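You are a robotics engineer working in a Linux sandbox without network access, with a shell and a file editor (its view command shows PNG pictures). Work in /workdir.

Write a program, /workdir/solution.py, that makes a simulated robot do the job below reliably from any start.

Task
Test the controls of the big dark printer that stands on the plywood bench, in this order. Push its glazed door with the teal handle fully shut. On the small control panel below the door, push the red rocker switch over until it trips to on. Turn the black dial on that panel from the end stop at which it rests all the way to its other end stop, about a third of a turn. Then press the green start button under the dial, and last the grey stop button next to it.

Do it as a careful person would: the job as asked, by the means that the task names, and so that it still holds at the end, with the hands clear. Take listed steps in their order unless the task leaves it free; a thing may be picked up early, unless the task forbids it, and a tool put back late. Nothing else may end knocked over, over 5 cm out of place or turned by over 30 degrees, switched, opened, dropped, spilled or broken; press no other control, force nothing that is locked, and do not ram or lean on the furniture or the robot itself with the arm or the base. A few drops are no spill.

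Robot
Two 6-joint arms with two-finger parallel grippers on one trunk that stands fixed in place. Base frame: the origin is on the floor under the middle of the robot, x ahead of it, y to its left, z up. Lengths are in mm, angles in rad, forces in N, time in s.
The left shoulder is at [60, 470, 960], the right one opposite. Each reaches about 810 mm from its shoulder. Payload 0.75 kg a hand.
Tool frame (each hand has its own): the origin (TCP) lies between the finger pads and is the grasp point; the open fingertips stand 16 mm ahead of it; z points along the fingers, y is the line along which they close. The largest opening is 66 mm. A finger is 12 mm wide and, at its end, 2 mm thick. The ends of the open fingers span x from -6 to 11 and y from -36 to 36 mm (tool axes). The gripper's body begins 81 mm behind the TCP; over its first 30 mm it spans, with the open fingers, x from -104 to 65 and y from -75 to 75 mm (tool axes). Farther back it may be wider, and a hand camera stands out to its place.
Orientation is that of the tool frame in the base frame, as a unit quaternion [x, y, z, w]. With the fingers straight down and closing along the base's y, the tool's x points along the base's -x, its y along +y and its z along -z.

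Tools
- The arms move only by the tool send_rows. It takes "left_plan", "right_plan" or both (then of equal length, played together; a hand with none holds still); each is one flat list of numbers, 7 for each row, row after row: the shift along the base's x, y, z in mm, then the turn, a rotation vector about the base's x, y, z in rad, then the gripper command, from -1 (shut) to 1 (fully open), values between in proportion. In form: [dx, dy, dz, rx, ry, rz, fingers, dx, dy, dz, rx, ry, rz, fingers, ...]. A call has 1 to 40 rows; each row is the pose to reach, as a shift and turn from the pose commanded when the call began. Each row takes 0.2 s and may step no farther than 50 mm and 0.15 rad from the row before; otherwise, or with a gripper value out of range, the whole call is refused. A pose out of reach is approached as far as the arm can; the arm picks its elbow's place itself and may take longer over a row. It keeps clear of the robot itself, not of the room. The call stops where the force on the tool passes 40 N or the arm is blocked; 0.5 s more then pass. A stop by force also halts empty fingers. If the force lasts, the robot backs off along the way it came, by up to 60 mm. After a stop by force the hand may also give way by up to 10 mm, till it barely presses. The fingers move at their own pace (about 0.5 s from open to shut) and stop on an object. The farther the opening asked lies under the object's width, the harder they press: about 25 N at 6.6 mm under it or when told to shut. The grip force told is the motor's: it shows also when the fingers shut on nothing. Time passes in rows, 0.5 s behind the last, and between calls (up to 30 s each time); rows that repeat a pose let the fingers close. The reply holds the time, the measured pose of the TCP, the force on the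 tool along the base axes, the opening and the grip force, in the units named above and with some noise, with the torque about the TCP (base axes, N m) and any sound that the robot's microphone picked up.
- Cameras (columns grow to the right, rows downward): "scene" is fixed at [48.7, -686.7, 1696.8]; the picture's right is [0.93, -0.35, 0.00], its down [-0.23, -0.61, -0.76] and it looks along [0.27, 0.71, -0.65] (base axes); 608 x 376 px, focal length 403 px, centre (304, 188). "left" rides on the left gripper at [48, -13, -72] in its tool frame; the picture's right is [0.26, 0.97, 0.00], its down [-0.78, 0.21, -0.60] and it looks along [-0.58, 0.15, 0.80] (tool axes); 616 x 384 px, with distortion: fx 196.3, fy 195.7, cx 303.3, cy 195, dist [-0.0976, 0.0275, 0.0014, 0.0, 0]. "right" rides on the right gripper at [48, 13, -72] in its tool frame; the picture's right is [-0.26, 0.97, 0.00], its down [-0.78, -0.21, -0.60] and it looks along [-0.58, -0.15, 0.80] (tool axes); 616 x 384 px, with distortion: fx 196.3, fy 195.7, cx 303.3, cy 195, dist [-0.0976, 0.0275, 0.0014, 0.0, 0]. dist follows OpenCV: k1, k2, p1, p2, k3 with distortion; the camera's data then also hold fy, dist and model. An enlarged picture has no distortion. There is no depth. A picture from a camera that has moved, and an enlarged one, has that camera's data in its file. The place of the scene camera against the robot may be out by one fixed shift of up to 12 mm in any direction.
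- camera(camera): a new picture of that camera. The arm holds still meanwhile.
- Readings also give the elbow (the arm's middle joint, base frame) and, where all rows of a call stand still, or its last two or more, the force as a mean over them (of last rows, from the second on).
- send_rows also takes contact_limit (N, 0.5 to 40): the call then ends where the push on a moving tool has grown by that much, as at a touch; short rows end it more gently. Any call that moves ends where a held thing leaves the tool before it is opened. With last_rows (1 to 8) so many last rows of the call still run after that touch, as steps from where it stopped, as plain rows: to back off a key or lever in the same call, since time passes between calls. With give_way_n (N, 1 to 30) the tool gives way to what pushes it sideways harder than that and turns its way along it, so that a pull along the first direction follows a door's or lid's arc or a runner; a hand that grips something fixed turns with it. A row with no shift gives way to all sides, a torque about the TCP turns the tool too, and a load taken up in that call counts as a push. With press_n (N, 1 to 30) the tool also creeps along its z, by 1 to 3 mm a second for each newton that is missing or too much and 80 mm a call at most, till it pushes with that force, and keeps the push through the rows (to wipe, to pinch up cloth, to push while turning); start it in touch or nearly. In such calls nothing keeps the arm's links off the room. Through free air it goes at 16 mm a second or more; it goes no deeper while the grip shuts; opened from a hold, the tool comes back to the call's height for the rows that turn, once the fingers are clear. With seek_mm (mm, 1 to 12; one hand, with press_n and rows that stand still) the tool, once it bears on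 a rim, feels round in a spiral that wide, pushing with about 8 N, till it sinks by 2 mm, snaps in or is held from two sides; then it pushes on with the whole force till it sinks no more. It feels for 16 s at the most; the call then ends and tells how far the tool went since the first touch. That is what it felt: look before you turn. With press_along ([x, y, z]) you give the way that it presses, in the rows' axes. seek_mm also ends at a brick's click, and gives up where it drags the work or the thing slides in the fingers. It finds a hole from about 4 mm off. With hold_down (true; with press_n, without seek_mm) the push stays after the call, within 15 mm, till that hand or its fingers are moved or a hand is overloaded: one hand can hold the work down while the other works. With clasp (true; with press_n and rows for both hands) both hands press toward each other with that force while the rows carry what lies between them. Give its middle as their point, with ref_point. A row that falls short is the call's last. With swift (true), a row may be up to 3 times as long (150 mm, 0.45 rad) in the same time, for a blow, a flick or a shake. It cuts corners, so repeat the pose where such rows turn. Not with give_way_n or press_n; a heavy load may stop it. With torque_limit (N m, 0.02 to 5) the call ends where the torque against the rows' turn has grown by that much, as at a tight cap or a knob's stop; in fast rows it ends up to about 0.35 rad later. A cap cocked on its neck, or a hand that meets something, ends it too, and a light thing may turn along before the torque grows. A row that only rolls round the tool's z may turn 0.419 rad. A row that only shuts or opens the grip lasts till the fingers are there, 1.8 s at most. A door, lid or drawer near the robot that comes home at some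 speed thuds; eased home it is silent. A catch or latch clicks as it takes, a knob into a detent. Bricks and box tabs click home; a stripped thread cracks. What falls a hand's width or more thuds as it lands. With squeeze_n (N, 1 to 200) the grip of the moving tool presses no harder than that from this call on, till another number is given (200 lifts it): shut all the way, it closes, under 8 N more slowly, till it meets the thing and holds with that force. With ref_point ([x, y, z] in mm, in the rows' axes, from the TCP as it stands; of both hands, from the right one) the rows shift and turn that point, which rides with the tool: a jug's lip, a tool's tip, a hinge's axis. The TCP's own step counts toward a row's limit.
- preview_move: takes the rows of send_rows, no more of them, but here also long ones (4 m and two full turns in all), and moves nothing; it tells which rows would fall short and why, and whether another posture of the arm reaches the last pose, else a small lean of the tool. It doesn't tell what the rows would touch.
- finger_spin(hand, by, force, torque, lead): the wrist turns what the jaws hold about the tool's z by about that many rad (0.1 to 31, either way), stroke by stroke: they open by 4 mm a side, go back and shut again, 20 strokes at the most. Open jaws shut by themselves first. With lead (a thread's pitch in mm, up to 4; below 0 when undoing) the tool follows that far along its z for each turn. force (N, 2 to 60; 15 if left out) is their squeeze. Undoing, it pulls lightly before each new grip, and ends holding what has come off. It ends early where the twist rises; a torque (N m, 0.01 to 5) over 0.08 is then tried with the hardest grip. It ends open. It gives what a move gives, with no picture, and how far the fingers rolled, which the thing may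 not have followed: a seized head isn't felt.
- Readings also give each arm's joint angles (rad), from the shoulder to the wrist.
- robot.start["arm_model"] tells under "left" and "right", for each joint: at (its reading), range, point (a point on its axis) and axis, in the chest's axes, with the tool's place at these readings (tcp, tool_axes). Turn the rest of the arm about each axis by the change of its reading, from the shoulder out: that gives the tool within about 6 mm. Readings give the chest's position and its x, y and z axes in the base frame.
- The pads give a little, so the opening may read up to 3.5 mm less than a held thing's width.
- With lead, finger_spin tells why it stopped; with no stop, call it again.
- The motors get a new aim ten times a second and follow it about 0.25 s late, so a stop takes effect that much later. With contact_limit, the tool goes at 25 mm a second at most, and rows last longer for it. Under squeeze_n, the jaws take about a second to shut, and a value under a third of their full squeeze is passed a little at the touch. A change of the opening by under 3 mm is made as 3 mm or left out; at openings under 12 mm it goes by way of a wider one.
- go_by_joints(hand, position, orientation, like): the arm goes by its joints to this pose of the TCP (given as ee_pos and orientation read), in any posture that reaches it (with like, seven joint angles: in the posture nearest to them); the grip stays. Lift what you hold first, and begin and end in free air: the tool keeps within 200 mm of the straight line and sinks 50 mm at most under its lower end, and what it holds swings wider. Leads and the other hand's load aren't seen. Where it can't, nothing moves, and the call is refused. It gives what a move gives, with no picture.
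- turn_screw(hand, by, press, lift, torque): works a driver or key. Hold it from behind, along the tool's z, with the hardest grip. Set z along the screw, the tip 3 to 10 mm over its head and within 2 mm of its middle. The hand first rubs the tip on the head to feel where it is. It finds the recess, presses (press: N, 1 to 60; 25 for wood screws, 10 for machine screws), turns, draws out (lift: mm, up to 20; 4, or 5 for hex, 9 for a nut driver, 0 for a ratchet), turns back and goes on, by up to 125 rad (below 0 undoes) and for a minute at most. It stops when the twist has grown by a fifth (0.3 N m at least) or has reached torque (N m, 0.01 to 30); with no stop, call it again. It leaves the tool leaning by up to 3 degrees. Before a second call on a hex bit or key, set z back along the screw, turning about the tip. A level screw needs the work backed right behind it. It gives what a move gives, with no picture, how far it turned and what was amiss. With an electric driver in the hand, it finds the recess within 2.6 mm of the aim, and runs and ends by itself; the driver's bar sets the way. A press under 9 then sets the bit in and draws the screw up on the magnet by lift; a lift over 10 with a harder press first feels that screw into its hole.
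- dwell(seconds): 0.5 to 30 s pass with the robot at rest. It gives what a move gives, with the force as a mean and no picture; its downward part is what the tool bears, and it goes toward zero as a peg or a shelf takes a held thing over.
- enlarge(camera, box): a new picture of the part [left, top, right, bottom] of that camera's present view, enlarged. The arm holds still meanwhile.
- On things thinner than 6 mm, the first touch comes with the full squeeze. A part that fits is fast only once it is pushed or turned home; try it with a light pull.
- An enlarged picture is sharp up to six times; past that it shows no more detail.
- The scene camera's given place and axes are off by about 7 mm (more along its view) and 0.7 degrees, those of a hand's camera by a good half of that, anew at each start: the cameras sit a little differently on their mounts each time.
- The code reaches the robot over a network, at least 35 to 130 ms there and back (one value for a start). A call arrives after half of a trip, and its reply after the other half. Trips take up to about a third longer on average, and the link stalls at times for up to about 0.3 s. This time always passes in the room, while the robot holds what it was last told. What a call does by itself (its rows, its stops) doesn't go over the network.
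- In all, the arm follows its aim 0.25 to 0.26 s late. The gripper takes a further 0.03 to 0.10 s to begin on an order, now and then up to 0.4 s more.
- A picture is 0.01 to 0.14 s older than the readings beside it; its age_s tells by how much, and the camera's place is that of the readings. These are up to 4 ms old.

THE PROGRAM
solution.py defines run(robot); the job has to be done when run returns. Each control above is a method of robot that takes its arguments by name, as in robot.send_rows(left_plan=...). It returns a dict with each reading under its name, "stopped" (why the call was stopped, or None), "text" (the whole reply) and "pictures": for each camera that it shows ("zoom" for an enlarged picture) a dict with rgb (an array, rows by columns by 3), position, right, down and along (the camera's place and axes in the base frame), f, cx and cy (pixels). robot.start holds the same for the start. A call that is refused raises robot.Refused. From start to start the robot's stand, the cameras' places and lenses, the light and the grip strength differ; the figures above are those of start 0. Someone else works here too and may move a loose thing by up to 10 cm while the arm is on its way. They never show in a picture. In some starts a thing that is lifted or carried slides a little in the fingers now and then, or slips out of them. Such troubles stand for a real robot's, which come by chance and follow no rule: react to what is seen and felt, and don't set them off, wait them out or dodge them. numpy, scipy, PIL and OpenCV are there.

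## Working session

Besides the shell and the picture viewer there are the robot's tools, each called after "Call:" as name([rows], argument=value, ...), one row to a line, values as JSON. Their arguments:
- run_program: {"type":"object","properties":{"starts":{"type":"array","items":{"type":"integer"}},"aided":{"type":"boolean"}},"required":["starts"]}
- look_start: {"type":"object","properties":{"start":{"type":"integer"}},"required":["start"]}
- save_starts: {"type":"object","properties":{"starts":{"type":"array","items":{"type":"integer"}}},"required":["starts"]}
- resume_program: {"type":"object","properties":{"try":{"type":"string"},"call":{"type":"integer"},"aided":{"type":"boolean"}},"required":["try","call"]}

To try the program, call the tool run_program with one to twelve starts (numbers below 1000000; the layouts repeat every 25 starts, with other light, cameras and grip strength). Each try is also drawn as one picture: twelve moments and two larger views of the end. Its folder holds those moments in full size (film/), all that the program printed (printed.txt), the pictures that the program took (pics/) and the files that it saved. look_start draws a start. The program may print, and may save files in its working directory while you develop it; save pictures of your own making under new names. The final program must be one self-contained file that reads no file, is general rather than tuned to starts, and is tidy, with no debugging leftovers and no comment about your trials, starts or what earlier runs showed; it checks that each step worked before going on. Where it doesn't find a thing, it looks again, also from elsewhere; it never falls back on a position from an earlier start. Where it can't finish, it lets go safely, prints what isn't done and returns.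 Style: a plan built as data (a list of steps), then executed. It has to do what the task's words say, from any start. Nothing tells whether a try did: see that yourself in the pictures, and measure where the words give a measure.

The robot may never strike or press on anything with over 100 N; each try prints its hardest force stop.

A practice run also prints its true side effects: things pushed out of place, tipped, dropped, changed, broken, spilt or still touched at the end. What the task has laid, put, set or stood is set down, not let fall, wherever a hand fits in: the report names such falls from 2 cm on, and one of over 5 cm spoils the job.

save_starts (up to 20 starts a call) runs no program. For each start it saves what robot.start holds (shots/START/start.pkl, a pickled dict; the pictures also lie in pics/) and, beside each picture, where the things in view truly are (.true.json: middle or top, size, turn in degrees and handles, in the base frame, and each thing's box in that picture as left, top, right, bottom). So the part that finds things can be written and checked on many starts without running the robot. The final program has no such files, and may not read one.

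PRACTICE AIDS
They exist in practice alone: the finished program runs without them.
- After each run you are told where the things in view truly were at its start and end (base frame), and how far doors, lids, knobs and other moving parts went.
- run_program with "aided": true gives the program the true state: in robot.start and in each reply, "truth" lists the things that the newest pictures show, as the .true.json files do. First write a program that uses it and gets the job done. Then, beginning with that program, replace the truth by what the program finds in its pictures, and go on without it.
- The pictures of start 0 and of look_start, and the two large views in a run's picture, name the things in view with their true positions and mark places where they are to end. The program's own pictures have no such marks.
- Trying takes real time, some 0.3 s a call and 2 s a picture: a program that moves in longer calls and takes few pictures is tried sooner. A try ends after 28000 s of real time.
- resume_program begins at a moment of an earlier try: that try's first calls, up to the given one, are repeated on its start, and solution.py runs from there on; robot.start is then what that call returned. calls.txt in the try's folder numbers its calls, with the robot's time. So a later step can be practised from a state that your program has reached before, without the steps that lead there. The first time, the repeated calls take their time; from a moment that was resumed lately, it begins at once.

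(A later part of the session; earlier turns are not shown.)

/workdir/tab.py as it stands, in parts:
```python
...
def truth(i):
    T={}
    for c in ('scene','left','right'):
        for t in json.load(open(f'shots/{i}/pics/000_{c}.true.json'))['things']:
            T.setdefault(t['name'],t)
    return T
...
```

```bash
cd /workdir && cat mot.py && echo ------- && cat body.py && echo ------- && cat shim.py && echo ------ && cat show.py mont.py tab.py && ls runs
```

```text
# The printer's door, in the printer's frame: origin as the panel's, x into the printer, z up.
HINGE = np.array([18.0, 350.0, 269.0])      # on the hinge line, at the height of the handle
HANDLE = np.array([-25.0, -405.5, 0.0])     # middle of the handle's bar from there, door shut
HANDLE_LENGTH = 122.0
PUSH_SPOT = np.array([0.0, -330.0, 0.0])    # on the pane beside the handle

# The left hand.
TIP = 16.0                  # fingertips ahead of the TCP
TIP_HALF_WIDTH = 4.9
FULL_OPENING = 66.0
POSTURE = [1.3, -0.3, 0.0, 2.1, -0.8, 1.1, -1.6]    # elbow up, camera over the fingers
STAGING = np.array([180.0, 330.0, 1170.0])          # near the trunk, clear of the door's swing


class Failed(Exception):
    """A step could not be done."""


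def pointing(pitch, yaw):
    """Tool axes with the fingers pointing ahead, dipped by pitch, and the camera on top."""
    return turn("ZY", [yaw, pitch]) @ np.array([[0, 0, 1.0], [0, -1, 0], [1, 0, 0]])


class Hand:
    """The left arm with its gripper and camera."""

    def __init__(self, robot):
        self.robot = robot
        self.opening = FULL_OPENING
        self.clicks = 0
        self.read(robot.start)
        self.aim = self.position
        self.wide = View(robot.start["pictures"]["left"])
        self.camera_place = (self.wide.position - self.position) @ self.axes
        self.camera_axes = self.axes.T @ self.wide.axes

    def read(self, reply):
        self.position = np.array(reply["left_ee_pos"])
        self.axes = Rotation.from_quat(reply["left_orientation"]).as_matrix()
        self.force = np.array(reply["left_ft_force"])
        self.torque = np.array(reply["left_torque"])
        self.width = reply["left_grip_width"]
        self.stopped = reply["stopped"]
        self.clicks += "click" in str(reply.get("heard", ""))

    def send(self, shifts, turns=None, **limits):
        """Play rows, given as shifts and turns from the pose now commanded."""
        turns = np.zeros_like(shifts) if turns is None else turns
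        fingers = np.full(len(shifts), 2 * self.opening / FULL_OPENING - 1)
        self.read(self.robot.send_rows(left_plan=np.c_[shifts, turns, fingers].ravel().tolist(), **limits))
        self.aim = self.position if self.stopped else self.aim + shifts[-1]

    def shift(self, shift, spin=(0, 0, 0), stride=25.0, swing=0.1, **limits):
        rows = max(np.linalg.norm(shift) / stride, np.linalg.norm(spin) / swing, 1)
        rows = min(int(np.ceil(rows)), 39)
        parts = np.minimum(np.arange(1, rows + 2) / rows, 1)
        self.send(np.outer(parts, shift), np.outer(parts, spin), **limits)

    def move(self, position, axes, stride=25.0):
        """Go straight to a pose through free air."""
        self.shift(position - self.position, Rotation.from_matrix(axes @ self.axes.T).as_rotvec(), stride)
        if self.stopped:
            raise Failed(f"the hand met something on its way ({self.stopped})")

    def grip(self, opening, **limits):
        self.opening = opening
        self.send(np.zeros((2, 3)), **limits)

    def look(self, points=None):
        """An undistorted picture: the whole field, or enlarged around points in the camera's axes."""
        size = np.array(self.wide.rgb.shape[1::-1])
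        low, high = np.array([0.15, 0.0]) * size, np.array([0.85, 0.7]) * size
        if points is not None:
            pixels = self.wide.pixels(points)
            low, high = np.clip(pixels.min(axis=0), 0, size - 40), np.clip(pixels.max(axis=0), 40, size)
        box = [int(v) for v in (*low, *high)]
        return View(self.robot.enlarge(camera="left", box=box)["pictures"]["zoom"])


def fingertip_corners(view, hand):
    """Where the camera is in the tool frame, from the upper corners of both open fingertips, or None."""
    def pixel(point):
        return view.pixels((point - hand.camera_place) @ hand.camera_axes)[0]

    grey = cv2.GaussianBlur(view.rgb.mean(axis=2).astype(np.uint8), (0, 0), 0.8)
    dark = cv2.threshold(grey, 0, 1, cv2.THRESH_BINARY_INV | cv2.THRESH_OTSU)[1]
    index = cv2.connectedComponents(cv2.morphologyEx(dark, cv2.MORPH_OPEN, np.ones((2, 2))))[1]
    corners, found = [], []
    for side in (-1, 1):
        corner = np.array([TIP_HALF_WIDTH, side * hand.width / 2, TIP])
        outward = unit(pixel(corner + (1, 0, 0)) - pixel(corner)) + unit(pixel(corner - (0, side, 0)) - pixel(corner))
        edge = index[:, 0 if side < 0 else -1]
        if not edge.any():
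            return None
        finger = np.argwhere(index == np.bincount(edge[edge > 0]).argmax())[:, ::-1]
        finger = finger[np.linalg.norm(finger - pixel(corner), axis=1) < 0.16 * view.matrix[0, 0]]
        if not len(finger):
            return None
        corners.append(corner)
        found.append(finger[(finger @ outward).argmax()])
    rays = view.rays(found) @ hand.camera_axes.T
    fit = least_squares(lambda place: np.cross(corners - place, rays).ravel(), hand.camera_place)
    print('FINGERS', fit.x, np.abs(fit.fun).max(), found)
    return fit.x if np.abs(fit.fun).max() < 0.8 and np.linalg.norm(fit.x - hand.camera_place) < 18 else None


class Job:
    def __init__(self, robot):
        self.hand = Hand(robot)
        self.seen = None        # latest sighting of the panel
        self.yaw = 0.0          # of the printer
        self.origin = None      # of the panel, where the arm's readings put it
        self.lean = np.eye(3)   # turns the tool's axes as read into its true axes
        self.track = []

    def panel(self):
        return panel_axes(self.yaw)

    def camera(self):
        """The hand camera's place and true axes."""
        axes = self.lean @ self.hand.axes
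        return self.hand.position + axes @ self.hand.camera_place, axes @ self.hand.camera_axes

    def expected(self):
        place, axes = self.camera()
        return Sighting((self.origin - place) @ axes, axes.T @ self.panel(), self.seen.rocker, self.seen.dial)

    def adopt(self, seen):
        hand = self.hand
        self.seen = seen
        in_tool = hand.camera_axes @ seen.axes
        tcp = -(hand.camera_place + hand.camera_axes @ seen.origin) @ in_tool
        right = hand.axes @ in_tool[:, 0]
        self.yaw = np.degrees(np.arctan2(right[0], -right[1]))
        if tcp[2] < 130:
            self.track.append((panel_axes(0) @ tcp, hand.position))
            true, read = ((p - p.mean(axis=0))[:, :2] @ (1, 1j) for p in map(np.array, zip(*self.track)))
            self.yaw = np.degrees(np.angle(np.vdot(true, read) + 200 * np.exp(1j * np.radians(self.yaw))))
        self.lean = self.panel() @ (hand.axes @ in_tool).T
        self.origin = hand.position - self.panel() @ tcp
        print('SEEN tcp', tcp, 'yaw %.2f' % self.yaw, 'origin', self.origin, 'lean', Rotation.from_matrix(self.lean).as_rotvec(degrees=True), 'rocker %.1f dial %.1f' % (seen.rocker, seen.dial))

    def sight(self, guess):
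        """Enlarge the place where the panel should be and measure it there."""
        margin = 1 + guess.origin[2] / 1500
        corners = (PANEL_CORNERS - PANEL_CORNERS.mean(axis=0)) * margin + PANEL_CORNERS.mean(axis=0)
        view = self.hand.look(guess.to_camera(corners))
        for start in (*colour_guesses(view, guess.axes), guess):
            start.rocker = guess.rocker
            d = {}
            seen = fit_panel(view, start, d)
            print('  fit', d.get('miss'), d.get('used'))
            if seen:
                self.adopt(seen)
                return True
        return False

    def measure_fingers(self):
        hand = self.hand
        hand.move(STAGING, hand.axes)
        hand.move(STAGING, pointing(90, 90))
        around = np.array(list(product((-15, 20), (-46, 46), (TIP,))))
        for position, pitch, yaw in FLOOR_VIEWS:
            hand.move(np.array(position), pointing(pitch, yaw))
            place = fingertip_corners(hand.look((around - hand.camera_place) @ hand.camera_axes), hand)
            if place is not None:
                hand.camera_place = place
                return
        raise Failed("the fingertips were not found in the hand camera's pictures")

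    def find_panel(self):
        hand = self.hand
        for position, pitch, yaw in PANEL_VIEWS:
            hand.move(np.array(position), pointing(pitch, yaw))
            view = hand.look()
            for guess in colour_guesses(view, view.axes.T @ panel_axes(0)):
                if self.sight(guess):
                    return
        raise Failed("the control panel was not found")

    def on_door(self, point, angle):
        return self.origin + turn("z", self.yaw) @ (HINGE + turn("z", -angle) @ point)

    def door_angle(self):
        """How far the door stands open, from its teal handle, or None."""
        view = self.hand.look()
        place, axes = self.camera()
        for patch in view.patches("teal", 150)[:3]:
            rays = view.rays(patch) @ axes.T
            rays /= np.linalg.norm(rays[:, :2], axis=1, keepdims=True)
            low, high = np.percentile(rays[:, 2], (0.3, 99.7))
            middle = np.median(rays[np.abs(rays[:, 2] - (low + high) / 2) < (high - low) / 4], axis=0)
            handle = place + np.r_[middle[:2], (low + high) / 2] * HANDLE_LENGTH / (high - low)
            angles = np.arange(-6, 50, 0.25)
            misses = [np.linalg.norm(self.on_door(HANDLE, a) - handle) for a in angles]
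            print('HANDLE', handle, len(patch), angles[np.argmin(misses)], min(misses))
            if min(misses) < 35:
                return angles[np.argmin(misses)]
        return None


FLOOR_VIEWS = [((230.0, 290.0, 1070.0), 48, 0), ((220.0, 230.0, 1070.0), 55, -10), ((220.0, 160.0, 1070.0), 62, -10)]
PANEL_VIEWS = [((215.0, 170.0, 1040.0), 25, -5), ((215.0, 90.0, 1040.0), 25, -10), ((215.0, 270.0, 1040.0), 25, 0)]
-------
FACING=np.array([[0,1,0],[1,0,0],[0,0,-1.]])
def run(robot):
    j=Job(robot); h=j.hand
    j.measure_fingers()
    j.find_panel()
    h.move(j.on_door(HANDLE,0)*(0,1,1)+(190,130,30), pointing(0,-15))
    a=j.door_angle()
    h.opening=0
    axes=j.lean.T@pointing(10,j.yaw-a/2); z=pointing(10,j.yaw-a/2)[:,2]
    def at(ang): return j.on_door(PUSH_SPOT,ang)-TIP*z
    h.move(at(a+8),axes)
    angs=np.linspace(a+8,5,20)[1:]
    h.send(np.array([at(x)-at(a+8) for x in angs]))
    d=turn('z',j.yaw)[:,0]
    print('expected end',at(0),'lag',h.aim-h.position)
    f0=h.force@d; fc=None
    for i in range(40):
        h.shift(d*2)
        if h.clicks and fc is None: fc=h.force@d
        if (fc is not None and fc-h.force@d>5) or np.linalg.norm(h.force)>34 or h.stopped: break
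    h.shift(-d*60); print('lag',h.aim-h.position)
    h.opening=66
    def tipnow(): return (h.position+TIP*(j.lean@h.axes)[:,2]-j.origin)@j.panel()
    def go(tip,roll=0,stride=25):
        T=j.panel()@FACING@turn('z',roll)
        h.move(j.origin+j.panel()@tip-TIP*T[:,2], j.lean.T@T,stride)
        print('tip',tipnow(), 'lag',(h.aim-h.position)@j.panel())
    h.move(j.on_door(HANDLE,0)+(-150,110,-60), pointing(10,-5))
    go((-40,0,115)); j.sight(j.expected())
    go((-40,-8,95)); go((-40,-8,80))
    for roll in (0,-30,-60,-30,0,30,60,75,30,0):
        h.shift((0,0,0),h.axes[:,2]*np.radians(roll-getattr(h,'roll',0)),swing=0.2); h.roll=roll
        print('ROLL',roll); j.sight(j.expected())
    go((-40,-8,120))
-------


import pickle as _pickle
np.set_printoptions(precision=2, suppress=True, linewidth=200)
class Spy:
    def __init__(s, robot):
        s._r = robot; s.start = robot.start; s.Refused = robot.Refused; s.log = []; s.last = robot.start; s.n = 0
    def __getattr__(s, name):
        def call(**k):
            r = getattr(s._r, name)(**k); s.n += 1
            if 'left_ee_pos' in r:
                s.last = r
                print('  #%d' % s.n, name[:4], 't', r['time'], 'p', r['left_ee_pos'], 'F', r['left_ft_force'], 'T', r['left_torque'], 'w', r['left_grip_width'], r['left_grip_force'], 'j6', r['left_joint angles'][6], r.get('heard', ''), (r['stopped'] or '')[:110])
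            elif r.get('pictures'):
                s.log.append((s.n, {k: v for k, v in s.last.items() if k.startswith('left_')}, r['pictures'], r.get('truth')))
                if r.get('truth'):
                    print('  #%d' % s.n, 'truth', {t['name'][14:]: t['now'] for t in r['truth'] if t['name'].startswith('bench printer') and 'now' in t and ('door' in t['name'] or 'butt' in t['name'] or 'dial' in t['name'] or 'switch' in t['name'])})
            return r
        return call
_run = run
def run(robot):
    spy = Spy(robot)
    if 'left' not in spy.start['pictures']: spy.start['pictures']['left'] = robot.camera(camera='left')['pictures']['left']; spy.n += 1
    try:
        _run(spy)
    finally:
        _pickle.dump(spy.log, open('log.pkl', 'wb'))
------
import sys,re
out=[]
for l in open(sys.argv[1]):
    l=l.rstrip()
    l=re.sub(r'\s+',' ',l).replace(' True','1').replace('False','0').replace("'",'').replace('power ','').replace('file ','').replace(' button','')
    if ' send ' in l and len(sys.argv)>2 and sys.argv[2]=='short':
        l=re.sub(r'send t \S+ p \[.*?\] ','',l); l=re.sub(r'T \[.*?\] ','',l); l=re.sub(r'j6 \S+','',l)
    if l.strip().startswith('tip') and out: out[-1]+=' |'+l
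    else: out.append(l)
print('\n'.join(out))
import sys,numpy as np
from PIL import Image
def mont(files,out,cols=2,scale=1.0,gamma=1.0):
    ims=[Image.open(f).convert('RGB') if isinstance(f,str) else Image.fromarray(f) for f in files]
    ims=[i.resize((int(i.width*scale),int(i.height*scale)),Image.BICUBIC) for i in ims]
    w=max(i.width for i in ims); h=max(i.height for i in ims)
    rows=(len(ims)+cols-1)//cols
    o=Image.new('RGB',(w*cols,h*rows))
    for k,i in enumerate(ims): o.paste(i,(w*(k%cols),h*(k//cols)))
    if gamma!=1: o=Image.fromarray((255*(np.array(o)/255.)**gamma).astype('uint8'))
    o.save(out)
if __name__=='__main__':
    mont(sys.argv[4:],sys.argv[1],int(sys.argv[2]),1.0,float(sys.argv[3]))
import json,pickle,glob,numpy as np,sys
def truth(i):
    T={}
    for c in ('scene','left','right'):
        for t in json.load(open(f'shots/{i}/pics/000_{c}.true.json'))['things']:
            T.setdefault(t['name'],t)
    return T
if __name__=='__main__':
  names=set()
  for i in range(40):
    T=truth(i); names|=set(T)
    s=pickle.load(open(f'shots/{i}/start.pkl','rb'))
    d=T.get('bench printer door'); k=T.get('bench printer file dial')
    print(i,'door',d and (d['handles'][0],d['pivot'],d['now']),'dial',k and (k['pivot'],k['axis'],k['now']),'L',s['left_ee_pos'],'R',s['right_ee_pos'],'cam',s['pictures']['scene']['position'],s['pictures']['scene']['f'],s['chest position'][2])
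  print(names)
002_start1
004_start1
005_start0
006_start0
007_start1
008_start1
009_start1
010_start2
010_start35
```

```bash
cd /workdir && python show.py runs/010_start35/printed.txt | cut -c1-260 | head -150
```

```text
 #1 send t 2.4 p [179.6, 328.6, 1173.9] F [3.7, -7.9, 10.7] T [0.19, 0.17, 0.02] w 66.1 0.1 j6 0.869
 #2 send t 6.5 p [180.9, 332.1, 1169.6] F [5.5, -3.4, 4.6] T [-0.32, -0.16, 0.03] w 66.1 0.2 j6 -0.724
 #3 send t 10.9 p [228.0, 290.3, 1069.4] F [2.7, -10.3, 6.8] T [0.22, 0.17, 0.26] w 66.1 0.0 j6 -1.677
 #4 truth {door: 25.0, switch: -12.0, dial: -60.0, start: -0.0, stop: -0.0}
FINGERS [ 47.32 -13.25 -72.17] 0.09922611438767603 [array([ 92, 155]), array([500, 252])]
 #5 send t 12.9 p [216.5, 174.3, 1036.9] F [2.1, 12.5, -1.8] T [-0.01, 0.22, -0.14] w 66.1 0.0 j6 -1.124
 #6 truth {door: 25.0, switch: -12.0, dial: -60.0, start: -0.0, stop: -0.0}
 #7 truth {door: 25.0, switch: -12.0, dial: -60.0, start: -0.0, stop: -0.0}
 fit [0.28 0.22 0.24 0.4 0.04 0.16 0.11 0.09 0.1 ] [111111111]
SEEN tcp [-124.35 117.66 287.26] yaw 1.15 origin [462.64 54.86 844.62] lean [ 0.53 1.5 -0.01] rocker -11.0 dial -59.9
 #8 send t 15.4 p [189.8, 129.3, 1142.8] F [4.4, 12.3, -3.7] T [0.02, 0.27, -0.2] w 66.1 0.0 j6 -1.15
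 #9 truth {door: 25.0, switch: -12.0, dial: -60.0, start: -0.0, stop: -0.0}
HANDLE [ 294.63 38.89 1114.54] 2590 23.75 1.7741362221513775
 #10 send t 17.4 p [286.9, 123.4, 1117.9] F [-3.1, 11.0, -4.4] T [0.0, -0.24, 0.25] w 0.0 26.2 j6 -1.19
 #11 send t 21.9 p [432.7, 77.0, 1113.1] F [-8.5, 12.6, -2.5] T [-0.05, -0.03, 0.37] w 0.0 25.8 j6 -1.251
expected end [ 464.76 78.15 1116.4 ] lag [ 3.48 -3.55 4.31]
 #12 send t 22.9 p [435.0, 76.4, 1113.2] F [-8.6, 13.2, -3.0] T [-0.02, -0.02, 0.36] w 0.0 25.5 j6 -1.255
 #13 send t 24.0 p [437.0, 76.5, 1113.8] F [-9.3, 13.3, -1.5] T [-0.05, -0.07, 0.38] w 0.0 25.4 j6 -1.257
 #14 send t 25.1 p [439.2, 76.9, 1113.5] F [-9.4, 13.4, -3.1] T [-0.02, -0.06, 0.33] w 0.0 25.6 j6 -1.258
 #15 send t 26.1 p [440.2, 76.2, 1114.3] F [-8.9, 13.2, -2.3] T [0.03, -0.08, 0.34] w 0.0 25.5 j6 -1.26
 #16 send t 27.2 p [442.8, 76.3, 1114.3] F [-9.2, 13.3, -3.4] T [0.0, -0.11, 0.33] w 0.0 25.6 j6 -1.264
 #17 send t 28.2 p [444.4, 76.3, 1113.9] F [-8.7, 13.5, -1.8] T [-0.01, 0.02, 0.38] w 0.0 25.8 j6 -1.264
 #18 send t 29.3 p [446.5, 76.4, 1114.2] F [-9.0, 13.5, -1.6] T [-0.03, 0.0, 0.39] w 0.0 25.8 j6 -1.265
 #19 send t 30.3 p [448.4, 76.0, 1114.0] F [-10.3, 13.7, -1.7] T [-0.06, -0.01, 0.37] w 0.0 25.7 j6 -1.265
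 #20 send t 31.4 p [449.9, 75.8, 1114.0] F [-12.3, 15.9, -3.8] T [0.07, -0.25, 0.36] w 0.0 26.2 j6 -1.269
 #21 send t 32.4 p [450.9, 75.6, 1114.1] F [-15.3, 16.3, -4.9] T [0.07, -0.25, 0.37] w 0.0 26.3 j6 -1.269
 #22 send t 33.5 p [451.9, 75.7, 1113.8] F [-16.4, 17.6, -3.8] T [-0.03, -0.17, 0.37] w 0.0 25.7 j6 -1.269
 #23 send t 34.5 p [453.1, 75.4, 1114.0] F [-19.1, 19.3, -5.1] T [0.04, -0.28, 0.43] w 0.0 26.2 j6 -1.269
 #24 send t 35.6 p [454.4, 75.1, 1114.1] F [-21.4, 21.2, -4.3] T [0.02, -0.3, 0.42] w 0.0 26.3 j6 -1.271
 #25 send t 36.6 p [456.9, 75.2, 1114.0] F [-20.9, 19.8, -3.4] T [-0.05, -0.16, 0.5] w 0.0 26.0 j6 -1.272
 #26 send t 37.7 p [458.3, 75.2, 1114.2] F [-20.7, 19.6, -1.8] T [-0.08, -0.05, 0.49] w 0.0 25.5 j6 -1.272
 #27 send t 38.7 p [460.7, 75.2, 1114.1] F [-20.0, 18.8, -3.6] T [-0.09, -0.05, 0.46] w 0.0 25.7 j6 -1.272 click
 #28 send t 39.8 p [462.3, 75.3, 1113.9] F [-19.7, 17.9, -2.2] T [-0.09, -0.02, 0.47] w 0.0 25.6 j6 -1.272
 #29 send t 40.8 p [464.2, 75.1, 1114.1] F [-23.8, 21.2, -4.1] T [-0.01, -0.23, 0.45] w 0.0 25.8 j6 -1.272
 #30 send t 41.9 p [464.5, 75.0, 1114.0] F [-27.9, 23.7, -5.0] T [0.02, -0.31, 0.52] w 0.0 26.3 j6 -1.272
 #31 send t 43.3 p [416.7, 69.2, 1104.0] F [9.0, -16.4, -0.3] T [0.03, 0.0, -0.39] w 0.0 25.8 j6 -1.253
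lag [-2.52 3.81 13.41]
 #32 send t 45.4 p [304.3, 111.8, 1059.5] F [4.6, -15.2, -3.1] T [-0.01, 0.09, -0.4] w 66.1 0.0 j6 -1.025
 #33 send t 47.8 p [332.1, 98.7, 889.1] F [-3.7, 12.7, 5.4] T [0.08, -0.23, 0.33] w 66.1 0.1 j6 -0.62 |tip [-46.45 7.13 120.88] lag [ 5.21 0.2 -3.77]
 #34 truth {door: -0.0, switch: -12.0, dial: -60.0, start: -0.0, stop: -0.0}
 fit [0.33 0.21 0.52 0.16 0.32 0.25 0.13 0.15 0.07] [111111111]
SEEN tcp [-47.26 6.85 137.26] yaw -0.65 origin [461.61 49.97 844.68] lean [ 1.46 1.27 -0.02] rocker -11.7 dial -59.7
 #35 send t 49.6 p [353.0, 91.2, 866.8] F [-4.4, 11.5, 6.0] T [0.07, -0.2, 0.3] w 66.1 0.1 j6 -0.578 |tip [-40.07 -8.84 94.94] lag [ 5.09 1.05 -3.86]
 #36 send t 50.6 p [367.9, 89.0, 863.6] F [-3.2, 7.1, 5.1] T [0.05, -0.2, 0.29] w 66.1 0.1 j6 -0.572 |tip [-37.94 -7.74 79.71] lag [ 3.05 0.81 -3.58]
 #37 send t 51.7 p [368.3, 88.7, 863.8] F [-3.3, 5.3, 4.9] T [0.03, -0.19, 0.27] w 66.1 0.1 j6 -0.572
ROLL 0
 #38 truth {door: -0.0, switch: -12.0, dial: -60.0, start: -0.0, stop: -0.0}
 fit [0.34 0.08 0.48 0.38 0.23 0.24 0.12 0.1 0.06] [111111111]
SEEN tcp [-38.49 -7.31 95.77] yaw -0.43 origin [462.09 49.51 844.43] lean [ 1.3 1.06 -0.01] rocker -11.4 dial -59.7
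 #39 send t 53.7 p [368.4, 89.2, 863.5] F [-2.0, 6.7, 5.3] T [0.02, 0.29, -0.29] w 66.1 0.0 j6 -0.054
ROLL -30
 #40 truth {door: -0.0, switch: -12.0, dial: -60.0, start: -0.0, stop: -0.0}
 fit [0.3 0.4 0.53 0.16 0.36 0.28 0.13 0.15 0.14] [111111111]
SEEN tcp [-40.94 -7.69 95.42] yaw -0.37 origin [461.97 47.66 844.59] lean [ 1.25 1.13 -0.03] rocker -11.6 dial -58.9
 #41 send t 55.6 p [368.0, 90.6, 862.7] F [-3.6, 12.1, 6.6] T [-0.03, 0.24, -0.29] w 66.1 0.1 j6 0.464
ROLL -60
 #42 truth {door: -0.0, switch: -12.0, dial: -60.0, start: -0.0, stop: -0.0}
 fit [0.36 0.31 0.39 0.14 0.24 0.34 0.1 0.13 0.07] [111111111]
SEEN tcp [-43.72 -9.98 94.9 ] yaw 0.15 origin [462.09 47.13 846.14] lean [1.2 0.99 0.23] rocker -12.2 dial -60.3
 #43 send t 57.6 p [368.4, 89.9, 862.4] F [-1.5, 5.7, 2.9] T [-0.05, 0.19, -0.09] w 66.1 0.1 j6 -0.051
ROLL -30
 #44 truth {door: -0.0, switch: -12.0, dial: -60.0, start: -0.0, stop: -0.0}
 fit [0.37 0.21 0.55 0.26 0.3 0.45 0.12 0.16 0.09] [111111111]
SEEN tcp [-41.36 -8.88 94.92] yaw -0.20 origin [461.94 48.2 844.78] lean [1.2 1.12 0.25] rocker -12.2 dial -59.8
 #45 send t 59.6 p [368.4, 89.0, 862.0] F [-0.7, -0.9, 0.2] T [0.04, -0.31, 0.15] w 66.1 0.1 j6 -0.576
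ROLL 0
 #46 truth {door: -0.0, switch: -12.0, dial: -60.0, start: -0.0, stop: -0.0}
 fit [0.28 0.09 0.48 0.34 0.17 0.22 0.12 0.09 0.04] [111111111]
SEEN tcp [-38.53 -8.91 94.65] yaw -0.18 origin [461.72 50.17 844.48] lean [1.33 1.11 0.26] rocker -11.4 dial -59.8
 #47 send t 61.7 p [368.7, 89.1, 860.8] F [0.5, -2.6, -0.3] T [-0.03, -0.09, 0.01] w 66.1 0.1 j6 -1.093
ROLL 30
 #48 truth {door: -0.0, switch: -12.0, dial: -60.0, start: -0.0, stop: -0.0}
 fit [0.07 0.16 0.44 0.15 0.24 0.09 0.14 0.08] [1111111 01]
SEEN tcp [-36.99 -10.19 93.53] yaw 0.08 origin [461.46 52.24 844.82] lean [1.43 1.46 0.5 ] rocker -6.2 dial -59.7
 #49 send t 63.6 p [368.5, 89.2, 859.0] F [-0.2, -4.9, -1.9] T [0.02, -0.32, 0.13] w 66.1 0.1 j6 -1.621
ROLL 60
 #50 truth {door: -0.0, switch: -12.0, dial: -60.0, start: -0.0, stop: -0.0}
 fit [0.45 0.97 0.2 0.27 0.05 0.14 0.04 0.16] [011111111]
SEEN tcp [-35.73 -12.59 93.31] yaw -0.11 origin [461.59 53.28 845.39] lean [1.62 1.8 0.61] rocker -10.2 dial -59.4
 #51 send t 65.5 p [368.8, 88.8, 858.7] F [0.5, -5.5, -2.1] T [0.03, -0.04, 0.05] w 66.1 0.1 j6 -1.88
ROLL 75
 #52 truth {door: -0.0, switch: -12.0, dial: -60.0, start: -0.0, stop: -0.0}
 fit [0.75 0.49 1.01 0.24 0.03 0.1 0.13 0.17 0.21] [111111111]
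SEEN tcp [-35.21 -12.69 92.83] yaw 0.14 origin [461.62 53.82 845.31] lean [1.45 2.39 0.91] rocker -11.2 dial -59.6
 #53 send t 67.8 p [368.8, 91.1, 858.9] F [-0.1, 1.6, -0.1] T [-0.04, 0.21, -0.03] w 66.1 0.0 j6 -1.108
ROLL 30
 #54 truth {door: -0.0, switch: -12.0, dial: -60.0, start: -0.0, stop: -0.0}
 fit [0.09 0.04 0.45 0.19 0.27 0.13 0.06 0.04] [1111111 01]
SEEN tcp [-38.58 -11.71 93.22] yaw 0.62 origin [462.05 53.52 844.46] lean [1.44 1.51 1.2 ] rocker -11.0 dial -59.6
 #55 send t 69.7 p [369.2, 92.1, 859.3] F [-1.7, 9.1, 3.4] T [-0.05, 0.32, -0.2] w 66.1 0.0 j6 -0.593
ROLL 0
 #56 truth {door: -0.0, switch: -12.0, dial: -60.0, start: -0.0, stop: -0.0}
 fit [0.29 0.1 0.47 0.28 0.29 0.19 0.12 0.1 0.07] [111111111]
SEEN tcp [-41.37 -11.32 93.57] yaw 0.46 origin [462.6 51.47 844.39] lean [1.17 1.1 0.94] rocker -11.5 dial -59.7
 #57 send t 71.5 p [331.4, 88.1, 865.8] F [4.3, -12.6, -9.7] T [0.0, 0.27, -0.31] w 66.1 0.1 j6 -0.592 |tip [-37.72 -15.49 115.73] lag [ 3.89 12.06 3.21]
```

```bash
cd /workdir && python tab.py | cut -c1-260 | head -42; python - <<'E'
from tab import truth
import json
for k,v in truth(2).items(): print(k, json.dumps(v)[:400])
E
```

```text
0 door ([334.0, 97.0, 1113.0], [528.0, 454.0, 868.0], 25.0) dial ([510.0, 104.0, 844.0], [0.96, 0.0, -0.28], -60.0) L [202.6, 700.2, 1212.9] R [300.4, -470.1, 1158.7] cam [  48.7 -686.7 1696.8] 402.9 959.9
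1 door ([284.0, 47.0, 1113.0], [478.0, 404.0, 868.0], 25.0) dial ([460.0, 54.0, 844.0], [0.96, 0.0, -0.28], -60.0) L [300.3, 469.6, 1157.8] R [300.3, -469.4, 1158.8] cam [ 100.7 -690.3 1664.3] 409.2 959.9
2 door ([384.0, -3.0, 1113.0], [578.0, 354.0, 868.0], 25.0) dial ([560.0, 4.0, 844.0], [0.96, 0.0, -0.28], -60.0) L [300.3, 470.2, 1158.2] R [300.7, -470.3, 1158.4] cam [ 234.2 -739.6 2098.5] 516.5 960.1
3 door ([334.0, 97.0, 1113.0], [528.0, 454.0, 868.0], 25.0) dial ([510.0, 104.0, 844.0], [0.96, 0.0, -0.28], -60.0) L [202.6, 700.6, 1213.8] R [300.4, -470.2, 1159.0] cam [ 122.9 -712.1 2184.7] 516.5 960.1
4 door ([284.0, 47.0, 1113.0], [478.0, 404.0, 868.0], 25.0) dial ([460.0, 54.0, 844.0], [0.96, 0.0, -0.28], -60.0) L [300.5, 469.6, 1158.2] R [300.5, -469.8, 1158.1] cam [ 154.5 -556.4 1804.8] 516.5 960.0
5 door ([334.0, -3.0, 1113.0], [528.0, 354.0, 868.0], 25.0) dial ([510.0, 4.0, 844.0], [0.96, 0.0, -0.28], -60.0) L [300.6, 470.0, 1158.1] R [300.4, -470.1, 1158.3] cam [  79.  -629.5 1701.6] 413.5 960.1
6 door ([334.0, 97.0, 1113.0], [528.0, 454.0, 868.0], 25.0) dial ([510.0, 104.0, 844.0], [0.96, 0.0, -0.28], -60.0) L [300.3, 469.9, 1158.5] R [300.5, -470.3, 1158.5] cam [ 179.8 -618.9 1740.8] 516.5 960.0
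7 door ([284.0, 47.0, 1113.0], [478.0, 404.0, 868.0], 25.0) dial ([460.0, 54.0, 844.0], [0.96, 0.0, -0.28], -60.0) L [300.1, 470.1, 1158.1] R [300.3, -469.4, 1158.3] cam [-133.9 -868.9 1917.7] 516.5 959.8
8 door ([334.0, -3.0, 1113.0], [528.0, 354.0, 868.0], 25.0) dial ([510.0, 4.0, 844.0], [0.96, 0.0, -0.28], -60.0) L [300.1, 470.2, 1158.2] R [300.3, -470.0, 1158.3] cam [  46.3 -654.  1667.6] 427.7 960.0
9 door ([334.0, 97.0, 1113.0], [528.0, 454.0, 868.0], 25.0) dial ([510.0, 104.0, 844.0], [0.96, 0.0, -0.28], -60.0) L [270.8, 228.5, 1219.6] R [300.3, -469.6, 1158.7] cam [ 348.4 -773.7 1681.5] 516.5 960.3
10 door ([284.0, 47.0, 1113.0], [478.0, 404.0, 868.0], 25.0) dial ([460.0, 54.0, 844.0], [0.96, 0.0, -0.28], -60.0) L [300.5, 470.3, 1157.5] R [300.6, -470.3, 1158.0] cam [ 100.1 -560.2 1789.7] 516.5 960.1
11 door ([334.0, 47.0, 1113.0], [528.0, 404.0, 868.0], 25.0) dial ([510.0, 54.0, 844.0], [0.96, 0.0, -0.28], -60.0) L [300.4, 470.0, 1157.9] R [300.1, -470.2, 1158.4] cam [ 361.  -673.  1694.8] 516.5 960.0
12 door ([334.0, 97.0, 1113.0], [528.0, 454.0, 868.0], 25.0) dial ([510.0, 104.0, 844.0], [0.96, 0.0, -0.28], -60.0) L [283.9, 212.4, 1220.2] R [300.6, -469.9, 1158.7] cam [  253.8 -1946.4  2183.6] 516.5 960.0
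13 door ([284.0, 47.0, 1113.0], [478.0, 404.0, 868.0], 25.0) dial ([460.0, 54.0, 844.0], [0.96, 0.0, -0.28], -60.0) L [300.4, 470.2, 1157.7] R [300.5, -470.2, 1158.2] cam [ -42.1 -548.  1755.4] 445.8 960.2
14 door ([334.0, 47.0, 1113.0], [528.0, 404.0, 868.0], 25.0) dial ([510.0, 54.0, 844.0], [0.96, 0.0, -0.28], -60.0) L [227.9, 683.3, 1212.8] R [300.8, -469.8, 1158.7] cam [-104.4 -702.5 1574. ] 516.5 960.0
15 door ([284.0, 47.0, 1113.0], [478.0, 404.0, 868.0], 25.0) dial ([460.0, 54.0, 844.0], [0.96, 0.0, -0.28], -60.0) L [300.2, 469.9, 1158.1] R [300.9, -470.5, 1158.6] cam [  94.3 -650.5 1705. ] 400.1 960.0
16 door ([334.0, 47.0, 1113.0], [528.0, 404.0, 868.0], 25.0) dial ([510.0, 54.0, 844.0], [0.96, 0.0, -0.28], -60.0) L [287.9, 207.3, 1219.4] R [300.3, -470.5, 1158.6] cam [  66.6 -646.7 1760.5] 423.5 959.9
17 door ([284.0, 47.0, 1113.0], [478.0, 404.0, 868.0], 25.0) dial ([460.0, 54.0, 844.0], [0.96, 0.0, -0.28], -60.0) L [300.4, 470.3, 1158.0] R [300.2, -470.1, 1158.1] cam [ 273.8 -714.9 1645.7] 516.5 959.9
18 door ([334.0, 47.0, 1113.0], [528.0, 404.0, 868.0], 25.0) dial ([510.0, 54.0, 844.0], [0.96, 0.0, -0.28], -60.0) L [300.1, 470.2, 1158.0] R [300.5, -470.4, 1158.6] cam [ -19.  -643.5 1642.3] 445.9 960.1
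19 door ([284.0, -3.0, 1113.0], [478.0, 354.0, 868.0], 25.0) dial ([460.0, 4.0, 844.0], [0.96, 0.0, -0.28], -60.0) L [300.4, 470.4, 1158.4] R [300.4, -470.1, 1158.2] cam [  34.1 -637.  1701.5] 435.9 960.2
20 door ([284.0, -3.0, 1113.0], [478.0, 354.0, 868.0], 25.0) dial ([460.0, 4.0, 844.0], [0.96, 0.0, -0.28], -60.0) L [300.6, 469.7, 1158.2] R [300.4, -470.2, 1158.0] cam [ 104.3 -657.7 1698.7] 417.5 960.2
21 door ([334.0, -3.0, 1113.0], [528.0, 354.0, 868.0], 25.0) dial ([510.0, 4.0, 844.0], [0.96, 0.0, -0.28], -60.0) L [300.0, 470.0, 1158.0] R [300.9, -469.8, 1158.8] cam [  49.8 -519.6 1791.8] 410.4 959.8
22 door ([384.0, -3.0, 1113.0], [578.0, 354.0, 868.0], 25.0) dial ([560.0, 4.0, 844.0], [0.96, 0.0, -0.28], -60.0) L [300.4, 470.1, 1158.2] R [300.2, -470.3, 1158.3] cam [ 155.3 -508.7 1816.1] 516.5 959.9
23 door ([384.0, -3.0, 1113.0], [578.0, 354.0, 868.0], 25.0) dial ([560.0, 4.0, 844.0], [0.96, 0.0, -0.28], -60.0) L [300.1, 470.0, 1158.0] R [300.8, -469.8, 1158.4] cam [ -71.2 -759.7 2003.8] 516.5 960.2
24 door ([334.0, -3.0, 1113.0], [528.0, 354.0, 868.0], 25.0) dial ([510.0, 4.0, 844.0], [0.96, 0.0, -0.28], -60.0) L [300.3, 470.1, 1158.4] R [300.4, -470.4, 1158.0] cam [ 100.3 -857.  1984.1] 516.5 960.2
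25 door ([334.0, 97.0, 1113.0], [528.0, 454.0, 868.0], 25.0) dial ([510.0, 104.0, 844.0], [0.96, 0.0, -0.28], -60.0) L [283.4, 213.3, 1220.0] R [300.2, -470.1, 1158.5] cam [-158.3 -905.1 1923.4] 516.5 959.9
26 door ([284.0, 47.0, 1113.0], [478.0, 404.0, 868.0], 25.0) dial ([460.0, 54.0, 844.0], [0.96, 0.0, -0.28], -60.0) L [300.1, 469.7, 1158.0] R [300.3, -469.5, 1158.6] cam [ 154.5 -528.1 1825.5] 516.5 959.8
27 door ([384.0, -3.0, 1113.0], [578.0, 354.0, 868.0], 25.0) dial ([560.0, 4.0, 844.0], [0.96, 0.0, -0.28], -60.0) L [300.3, 470.1, 1158.5] R [300.9, -470.2, 1158.3] cam [ 145.7 -563.2 1770.6] 516.5 960.0
28 door ([334.0, 97.0, 1113.0], [528.0, 454.0, 868.0], 25.0) dial ([510.0, 104.0, 844.0], [0.96, 0.0, -0.28], -60.0) L [300.3, 470.3, 1158.1] R [300.2, -470.4, 1158.8] cam [ 313.3 -720.  1632.7] 516.5 960.1
29 door ([284.0, 47.0, 1113.0], [478.0, 404.0, 868.0], 25.0) dial ([460.0, 54.0, 844.0], [0.96, 0.0, -0.28], -60.0) L [300.4, 469.7, 1158.2] R [300.2, -469.7, 1158.3] cam [  69.4 -493.8 1834.3] 516.5 960.0
30 door ([334.0, -3.0, 1113.0], [528.0, 354.0, 868.0], 25.0) dial ([510.0, 4.0, 844.0], [0.96, 0.0, -0.28], -60.0) L [300.7, 470.4, 1158.2] R [300.4, -469.9, 1158.0] cam [  82.  -691.3 2114.3] 516.5 960.0
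31 door ([334.0, 97.0, 1113.0], [528.0, 454.0, 868.0], 25.0) dial ([510.0, 104.0, 844.0], [0.96, 0.0, -0.28], -60.0) L [202.5, 700.2, 1213.6] R [300.6, -470.0, 1158.7] cam [ 203.9 -537.8 1889. ] 516.5 960.0
32 door ([284.0, 47.0, 1113.0], [478.0, 404.0, 868.0], 25.0) dial ([460.0, 54.0, 844.0], [0.96, 0.0, -0.28], -60.0) L [300.4, 470.2, 1158.3] R [300.4, -469.5, 1158.3] cam [ -62.2 -706.2 1572. ] 511.9 960.1
33 door ([334.0, -3.0, 1113.0], [528.0, 354.0, 868.0], 25.0) dial ([510.0, 4.0, 844.0], [0.96, 0.0, -0.28], -60.0) L [300.0, 470.3, 1158.2] R [300.3, -470.0, 1158.6] cam [  42.3 -613.7 1708.8] 419.0 959.9
34 door ([334.0, 97.0, 1113.0], [528.0, 454.0, 868.0], 25.0) dial ([510.0, 104.0, 844.0], [0.96, 0.0, -0.28], -60.0) L [300.5, 469.9, 1158.1] R [300.2, -469.5, 1159.1] cam [ 181.1 -592.8 1767.6] 516.5 960.0
35 door ([284.0, 47.0, 1113.0], [478.0, 404.0, 868.0], 25.0) dial ([460.0, 54.0, 844.0], [0.96, 0.0, -0.28], -60.0) L [238.0, 166.4, 1218.5] R [300.8, -470.3, 1158.1] cam [  -8.3 -587.8 1792.6] 447.6 960.0
36 door ([334.0, 47.0, 1113.0], [528.0, 404.0, 868.0], 25.0) dial ([510.0, 54.0, 844.0], [0.96, 0.0, -0.28], -60.0) L [300.4, 470.2, 1157.9] R [300.2, -470.3, 1158.2] cam [ 166.  -601.7 1756.7] 516.5 960.0
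37 door ([334.0, 97.0, 1113.0], [528.0, 454.0, 868.0], 25.0) dial ([510.0, 104.0, 844.0], [0.96, 0.0, -0.28], -60.0) L [303.4, 288.6, 1220.2] R [300.5, -470.0, 1158.5] cam [ 185.4 -720.2 1696.4] 403.7 960.1
38 door ([284.0, 47.0, 1113.0], [478.0, 404.0, 868.0], 25.0) dial ([460.0, 54.0, 844.0], [0.96, 0.0, -0.28], -60.0) L [300.4, 470.0, 1157.8] R [300.5, -470.2, 1158.3] cam [  12.3 -706.7 1611.4] 458.4 960.2
39 door ([334.0, 47.0, 1113.0], [528.0, 404.0, 868.0], 25.0) dial ([510.0, 54.0, 844.0], [0.96, 0.0, -0.28], -60.0) L [300.5, 470.3, 1158.5] R [300.8, -469.6, 1158.3] cam [  34.  -470.1 1819. ] 516.5 959.8
{'bench printer door', 'bench printer stop button', 'bench printer gantry', 'bench printer start button', 'bench printer file dial', 'lower left cabinet door', 'printer two print head', 'bench printer power switch', 'printer two heated bed', 'printer two gantr
bench printer door {"name": "bench printer door", "centre": [489.0, 158.0, 1142.0], "handles": [[384.0, -3.0, 1113.0]], "moves": "turns", "axis": [0.0, 0.0, -1.0], "pivot": [578.0, 354.0, 868.0], "now": 25.0, "shut_open": [0.0, 120.0], "box": [318, 17, 377, 283]}
bench printer power switch {"name": "bench printer power switch", "centre": [553.0, 116.0, 832.0], "handles": [[550.0, 116.0, 833.0]], "moves": "turns", "axis": [0.0, 1.0, 0.0], "pivot": [557.0, 116.0, 832.0], "now": -12.0, "shut_open": [-12.0, 12.0]}
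bench printer file dial {"name": "bench printer file dial", "centre": [551.0, 4.0, 846.0], "handles": [[550.0, 4.0, 847.0]], "moves": "turns", "axis": [0.96, 0.0, -0.28], "pivot": [560.0, 4.0, 844.0], "now": -60.0, "shut_open": [-60.0, 60.0], "box": [374, 265, 383, 273]}
bench printer start button {"name": "bench printer start button", "centre": [552.0, 14.0, 820.0], "handles": [[549.0, 14.0, 821.0]], "moves": "slides", "axis": [0.96, 0.0, -0.28], "now": -0.0, "shut_open": [0.0, 2.0]}
bench printer stop button {"name": "bench printer stop button", "centre": [552.0, -7.0, 820.0], "handles": [[549.0, -7.0, 821.0]], "moves": "slides", "axis": [0.96, 0.0, -0.28], "now": -0.0, "shut_open": [0.0, 2.0]}
lower left cabinet door {"name": "lower left cabinet door", "centre": [540.0, -568.0, 1094.0], "handles": [[535.0, -818.0, 836.0]], "moves": "turns", "axis": [0.0, 0.0, -1.0], "pivot": [530.0, -293.0, 802.0], "now": 0.0, "shut_open": [0.0, 112.0], "box": [400, 244, 502, 376]}
printer two door {"name": "printer two door", "centre": [590.0, -541.0, 1095.0], "handles": [[563.0, -704.0, 1066.0]], "moves": "turns", "axis": [0.0, 0.0, -1.0], "pivot": [588.0, -351.0, 860.0], "now": 0.0, "shut_open": [0.0, 88.0], "box": [441, 335, 474, 376]}
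```

View /workdir/start0/pics/000_scene.png

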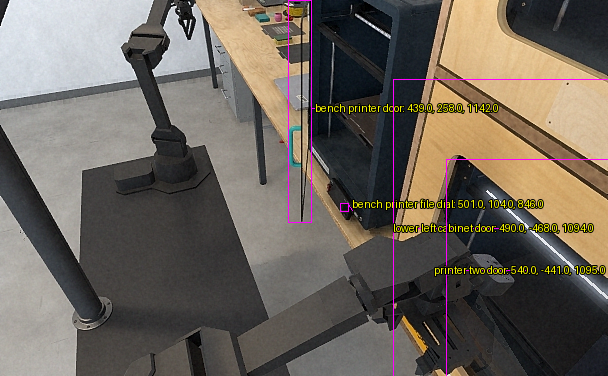

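```bash
cd /workdir && ls runs/010_start35/pics runs/010_start35 | head -60; python show.py runs/010_start2/printed.txt | cut -c1-220 | head -60
```

```text
runs/010_start35:
calls.txt
film
film.png
log.pkl
pics
printed.txt
solution.py

runs/010_start35/pics:
000_left.json
000_left.png
000_right.json
000_right.png
000_scene.json
000_scene.png
005_zoom.json
005_zoom.png
008_zoom.json
008_zoom.png
009_zoom.json
009_zoom.png
011_zoom.json
011_zoom.png
041_zoom.json
041_zoom.png
046_zoom.json
046_zoom.png
048_zoom.json
048_zoom.png
051_zoom.json
051_zoom.png
053_zoom.json
053_zoom.png
055_zoom.json
055_zoom.png
058_zoom.json
058_zoom.png
060_zoom.json
060_zoom.png
062_zoom.json
062_zoom.png
065_zoom.json
065_zoom.png
067_zoom.json
067_zoom.png
 #1 send t 2.4 p [180.3, 329.6, 1167.0] F [2.0, 0.3, -7.9] T [-0.36, -0.16, -0.05] w 66.0 0.0 j6 0.86
 #2 send t 6.4 p [179.6, 329.7, 1171.4] F [-1.6, 0.9, -6.3] T [0.16, 0.13, 0.03] w 66.0 0.0 j6 -0.716
 #3 send t 10.9 p [228.6, 289.2, 1069.7] F [2.8, -11.8, 6.3] T [0.19, 0.22, 0.27] w 66.0 0.2 j6 -1.688
 #4 truth {door: 25.0, switch: -12.0, dial: -60.0, start: -0.0, stop: -0.0}
FINGERS [ 41.42 -11.89 -65.47] 0.06577828727711221 [array([ 75, 135]), array([521, 244])]
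 #5 send t 12.9 p [215.0, 174.1, 1040.2] F [3.2, 12.8, -1.1] T [-0.08, 0.33, -0.23] w 66.0 0.0 j6 -1.127
 #6 truth {door: 25.0, switch: -12.0, dial: -60.0, start: -0.0, stop: -0.0}
 #7 truth {door: 25.0, switch: -12.0, dial: -60.0, start: -0.0, stop: -0.0}
 fit [0.25 0.05 0.31 0.3 0.2 0.2 0.05 0.19 0.08] [111111111]
SEEN tcp [-179.89 95.59 375.97] yaw -3.89 origin [537.09 -28.09 844.68] lean [-0.2 0.58 0. ] rocker -11.3 dial -59.5
 #8 send t 15.7 p [191.5, 47.4, 1142.2] F [2.6, 15.1, -2.8] T [-0.02, 0.05, 0.37] w 66.0 0.1 j6 -1.199
 #9 truth {door: 25.0, switch: -12.0, dial: -60.0, start: -0.0, stop: -0.0}
HANDLE [ 382.23 -25.88 1118.1 ] 1781 22.25 9.630256749558567
 #10 send t 18.3 p [378.1, 50.0, 1114.9] F [-6.6, 14.1, -3.2] T [0.05, -0.2, 0.27] w 0.0 16.4 j6 -1.278
 #11 send t 22.7 p [510.1, -5.0, 1113.2] F [-13.2, 17.6, -3.6] T [0.06, -0.15, 0.35] w 0.0 17.1 j6 -1.536
expected end [ 541.19 -5.28 1116.46] lag [ 2.48 -0.06 6.43]
 #12 send t 23.8 p [512.2, -5.8, 1113.4] F [-12.7, 18.6, -2.2] T [0.03, -0.1, 0.31] w 0.0 16.5 j6 -1.545
 #13 send t 24.8 p [514.2, -6.0, 1113.1] F [-12.9, 18.5, -2.8] T [0.1, -0.19, 0.31] w 0.0 16.7 j6 -1.548
 #14 send t 25.8 p [516.7, -5.9, 1112.5] F [-12.2, 17.9, -2.9] T [0.11, -0.1, 0.33] w 0.0 16.7 j6 -1.552
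 #15 send t 26.9 p [518.5, -6.1, 1112.1] F [-13.9, 18.0, -3.9] T [0.08, -0.13, 0.34] w 0.0 16.7 j6 -1.553
 #16 send t 27.9 p [520.4, -6.1, 1112.4] F [-12.9, 18.4, -3.0] T [0.09, -0.13, 0.33] w 0.0 16.7 j6 -1.56
 #17 send t 28.9 p [521.9, -6.2, 1112.6] F [-13.8, 18.0, -4.4] T [0.11, -0.13, 0.34] w 0.0 17.0 j6 -1.567
 #18 send t 30.0 p [524.7, -5.9, 1112.5] F [-12.8, 18.4, -3.1] T [0.11, -0.09, 0.33] w 0.0 16.1 j6 -1.573
 #19 send t 31.0 p [526.4, -6.0, 1112.7] F [-14.3, 18.9, -2.9] T [0.14, -0.12, 0.3] w 0.0 16.2 j6 -1.578
 #20 send t 32.0 p [528.3, -6.0, 1112.7] F [-13.1, 17.4, -3.3] T [0.11, -0.15, 0.31] w 0.0 16.8 j6 -1.583
 #21 send t 33.0 p [530.1, -6.7, 1111.9] F [-13.3, 19.1, -2.1] T [0.06, -0.14, 0.36] w 0.0 17.0 j6 -1.585
 #22 send t 34.1 p [532.2, -6.8, 1111.8] F [-14.7, 18.7, -4.3] T [0.1, -0.12, 0.37] w 0.0 16.6 j6 -1.59
 #23 send t 35.1 p [534.3, -7.0, 1111.8] F [-14.7, 19.7, -2.8] T [0.11, -0.12, 0.32] w 0.0 16.8 j6 -1.597
 #24 send t 36.2 p [535.4, -7.1, 1112.1] F [-15.9, 19.7, -4.4] T [0.1, -0.09, 0.37] w 0.0 16.8 j6 -1.604
 #25 send t 37.2 p [537.3, -7.4, 1112.0] F [-18.7, 23.0, -4.6] T [0.1, -0.12, 0.4] w 0.0 16.7 j6 -1.609
 #26 send t 38.2 p [537.8, -8.3, 1112.2] F [-20.9, 23.7, -4.0] T [0.06, -0.12, 0.37] w 0.0 17.1 j6 -1.614
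 #27 send t 39.3 p [539.2, -8.5, 1111.9] F [-22.5, 25.6, -3.9] T [0.07, -0.14, 0.5] w 0.0 17.0 j6 -1.62
 #28 send t 40.7 p [488.2, -9.3, 1091.6] F [13.9, -20.9, -0.7] T [-0.09, 0.18, -0.35] w 0.0 16.6 j6 -1.484
lag [-3.56 6.14 28.03]
 #29 send t 42.5 p [373.6, 29.6, 1064.0] F [6.4, -17.8, -2.1] T [0.03, 0.01, -0.44] w 65.7 0.1 j6 -1.194
 #30 send t 44.9 p [411.3, 27.7, 894.8] F [-6.3, 14.7, 5.0] T [0.02, -0.13, 0.02] w 65.7 0.0 j6 -0.829 |tip [-47.13 12.71 122.09] lag [ 3.65 4.19 -1.2 ]
 #31 truth {door: 2.9, switch: -12.0, dial: -60.0, start: -0.0, stop: -0.0}
 fit [0.62 0.12 0.56 0.39 0.14 0.3 0.11 0.13 0.02] [111111111]
SEEN tcp [-38.59 11.39 145.93] yaw -3.94 origin [545.46 -20.21 843.63] lean [-1.32 -0.07 -0. ] rocker -11.6 dial -59.7
 #32 send t 46.7 p [438.7, 27.3, 865.1] F [-7.0, 15.4, 6.4] T [0.05, -0.16, 0.01] w 65.7 0.1 j6 -0.857 |tip [-40.11 -9.57 95.44] lag [ 3.72 5.81 -1.64]
 #33 send t 47.7 p [453.7, 26.3, 862.0] F [-8.2, 12.1, 5.9] T [-0.02, -0.11, 0.36] w 65.7 0.1 j6 -0.876 |tip [-40.11 -8.52 80.13] lag [ 3.82 6.27 -1.77]
 #34 send t 48.8 p [453.9, 26.1, 862.0] F [-7.3, 11.6, 6.4] T [-0.02, -0.11, 0.36] w 65.7 0.2 j6 -0.876
ROLL 0
 #35 truth {door: 2.9, switch: -12.0, dial: -60.0, start: -0.0, stop: -0.0}
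 fit [0.19 0.14 0.55 0.6 0.14 0.27 0.09 0.06 0.07] [111111111]
SEEN tcp [-38.36 -8.26 96.21] yaw -3.80 origin [545.91 -18.45 843.42] lean [-1.63 -0.21 -0. ] rocker -11.9 dial -59.9
 #36 send t 50.7 p [454.7, 26.1, 862.2] F [-5.8, 13.1, 5.3] T [-0.01, 0.04, 0.06] w 65.7 0.1 j6 -0.365
ROLL -30
 #37 truth {door: 2.9, switch: -12.0, dial: -60.0, start: -0.0, stop: -0.0}
 fit [0.83 0.08 0.89 0.17 0.31 0.18 0.12 0.21 0.17] [111111111]
SEEN tcp [-39.96 -8.29 95.26] yaw -4.32 origin [545.28 -20.81 843.91] lean [-1.59 0.09 -0.18] rocker -13.0 dial -59.6
 #38 send t 52.6 p [455.3, 26.8, 862.5] F [-5.8, 15.2, 6.1] T [0.07, -0.08, -0.18] w 65.7 0.0 j6 0.145
ROLL -60
 #39 truth {door: 2.9, switch: -12.0, dial: -60.0, start: -0.0, stop: -0.0}
 fit [3.74 0.02 0.47 0.28 0.09 0.12 0.09 0.26 0.18] [111111111]
SEEN tcp [-42.56 -9.96 94.71] yaw -4.62 origin [545.35 -23.17 845.97] lean [-1.88 0.03 -0.71] rocker -16.7 dial -60.7
 #40 send t 54.5 p [454.7, 25.0, 862.1] F [-1.3, 1.3, 2.4] T [-0.03, -0.1, 0.4] w 65.7 0.1 j6 -0.365
ROLL -30
 #41 truth {door: 2.9, switch: -12.0, dial: -60.0, start: -0.0, stop: -0.0}
 fit [0.9 0.2 0.8 0.15 0.1 0.07 0.13 0.26 0.15] [111111111]
```

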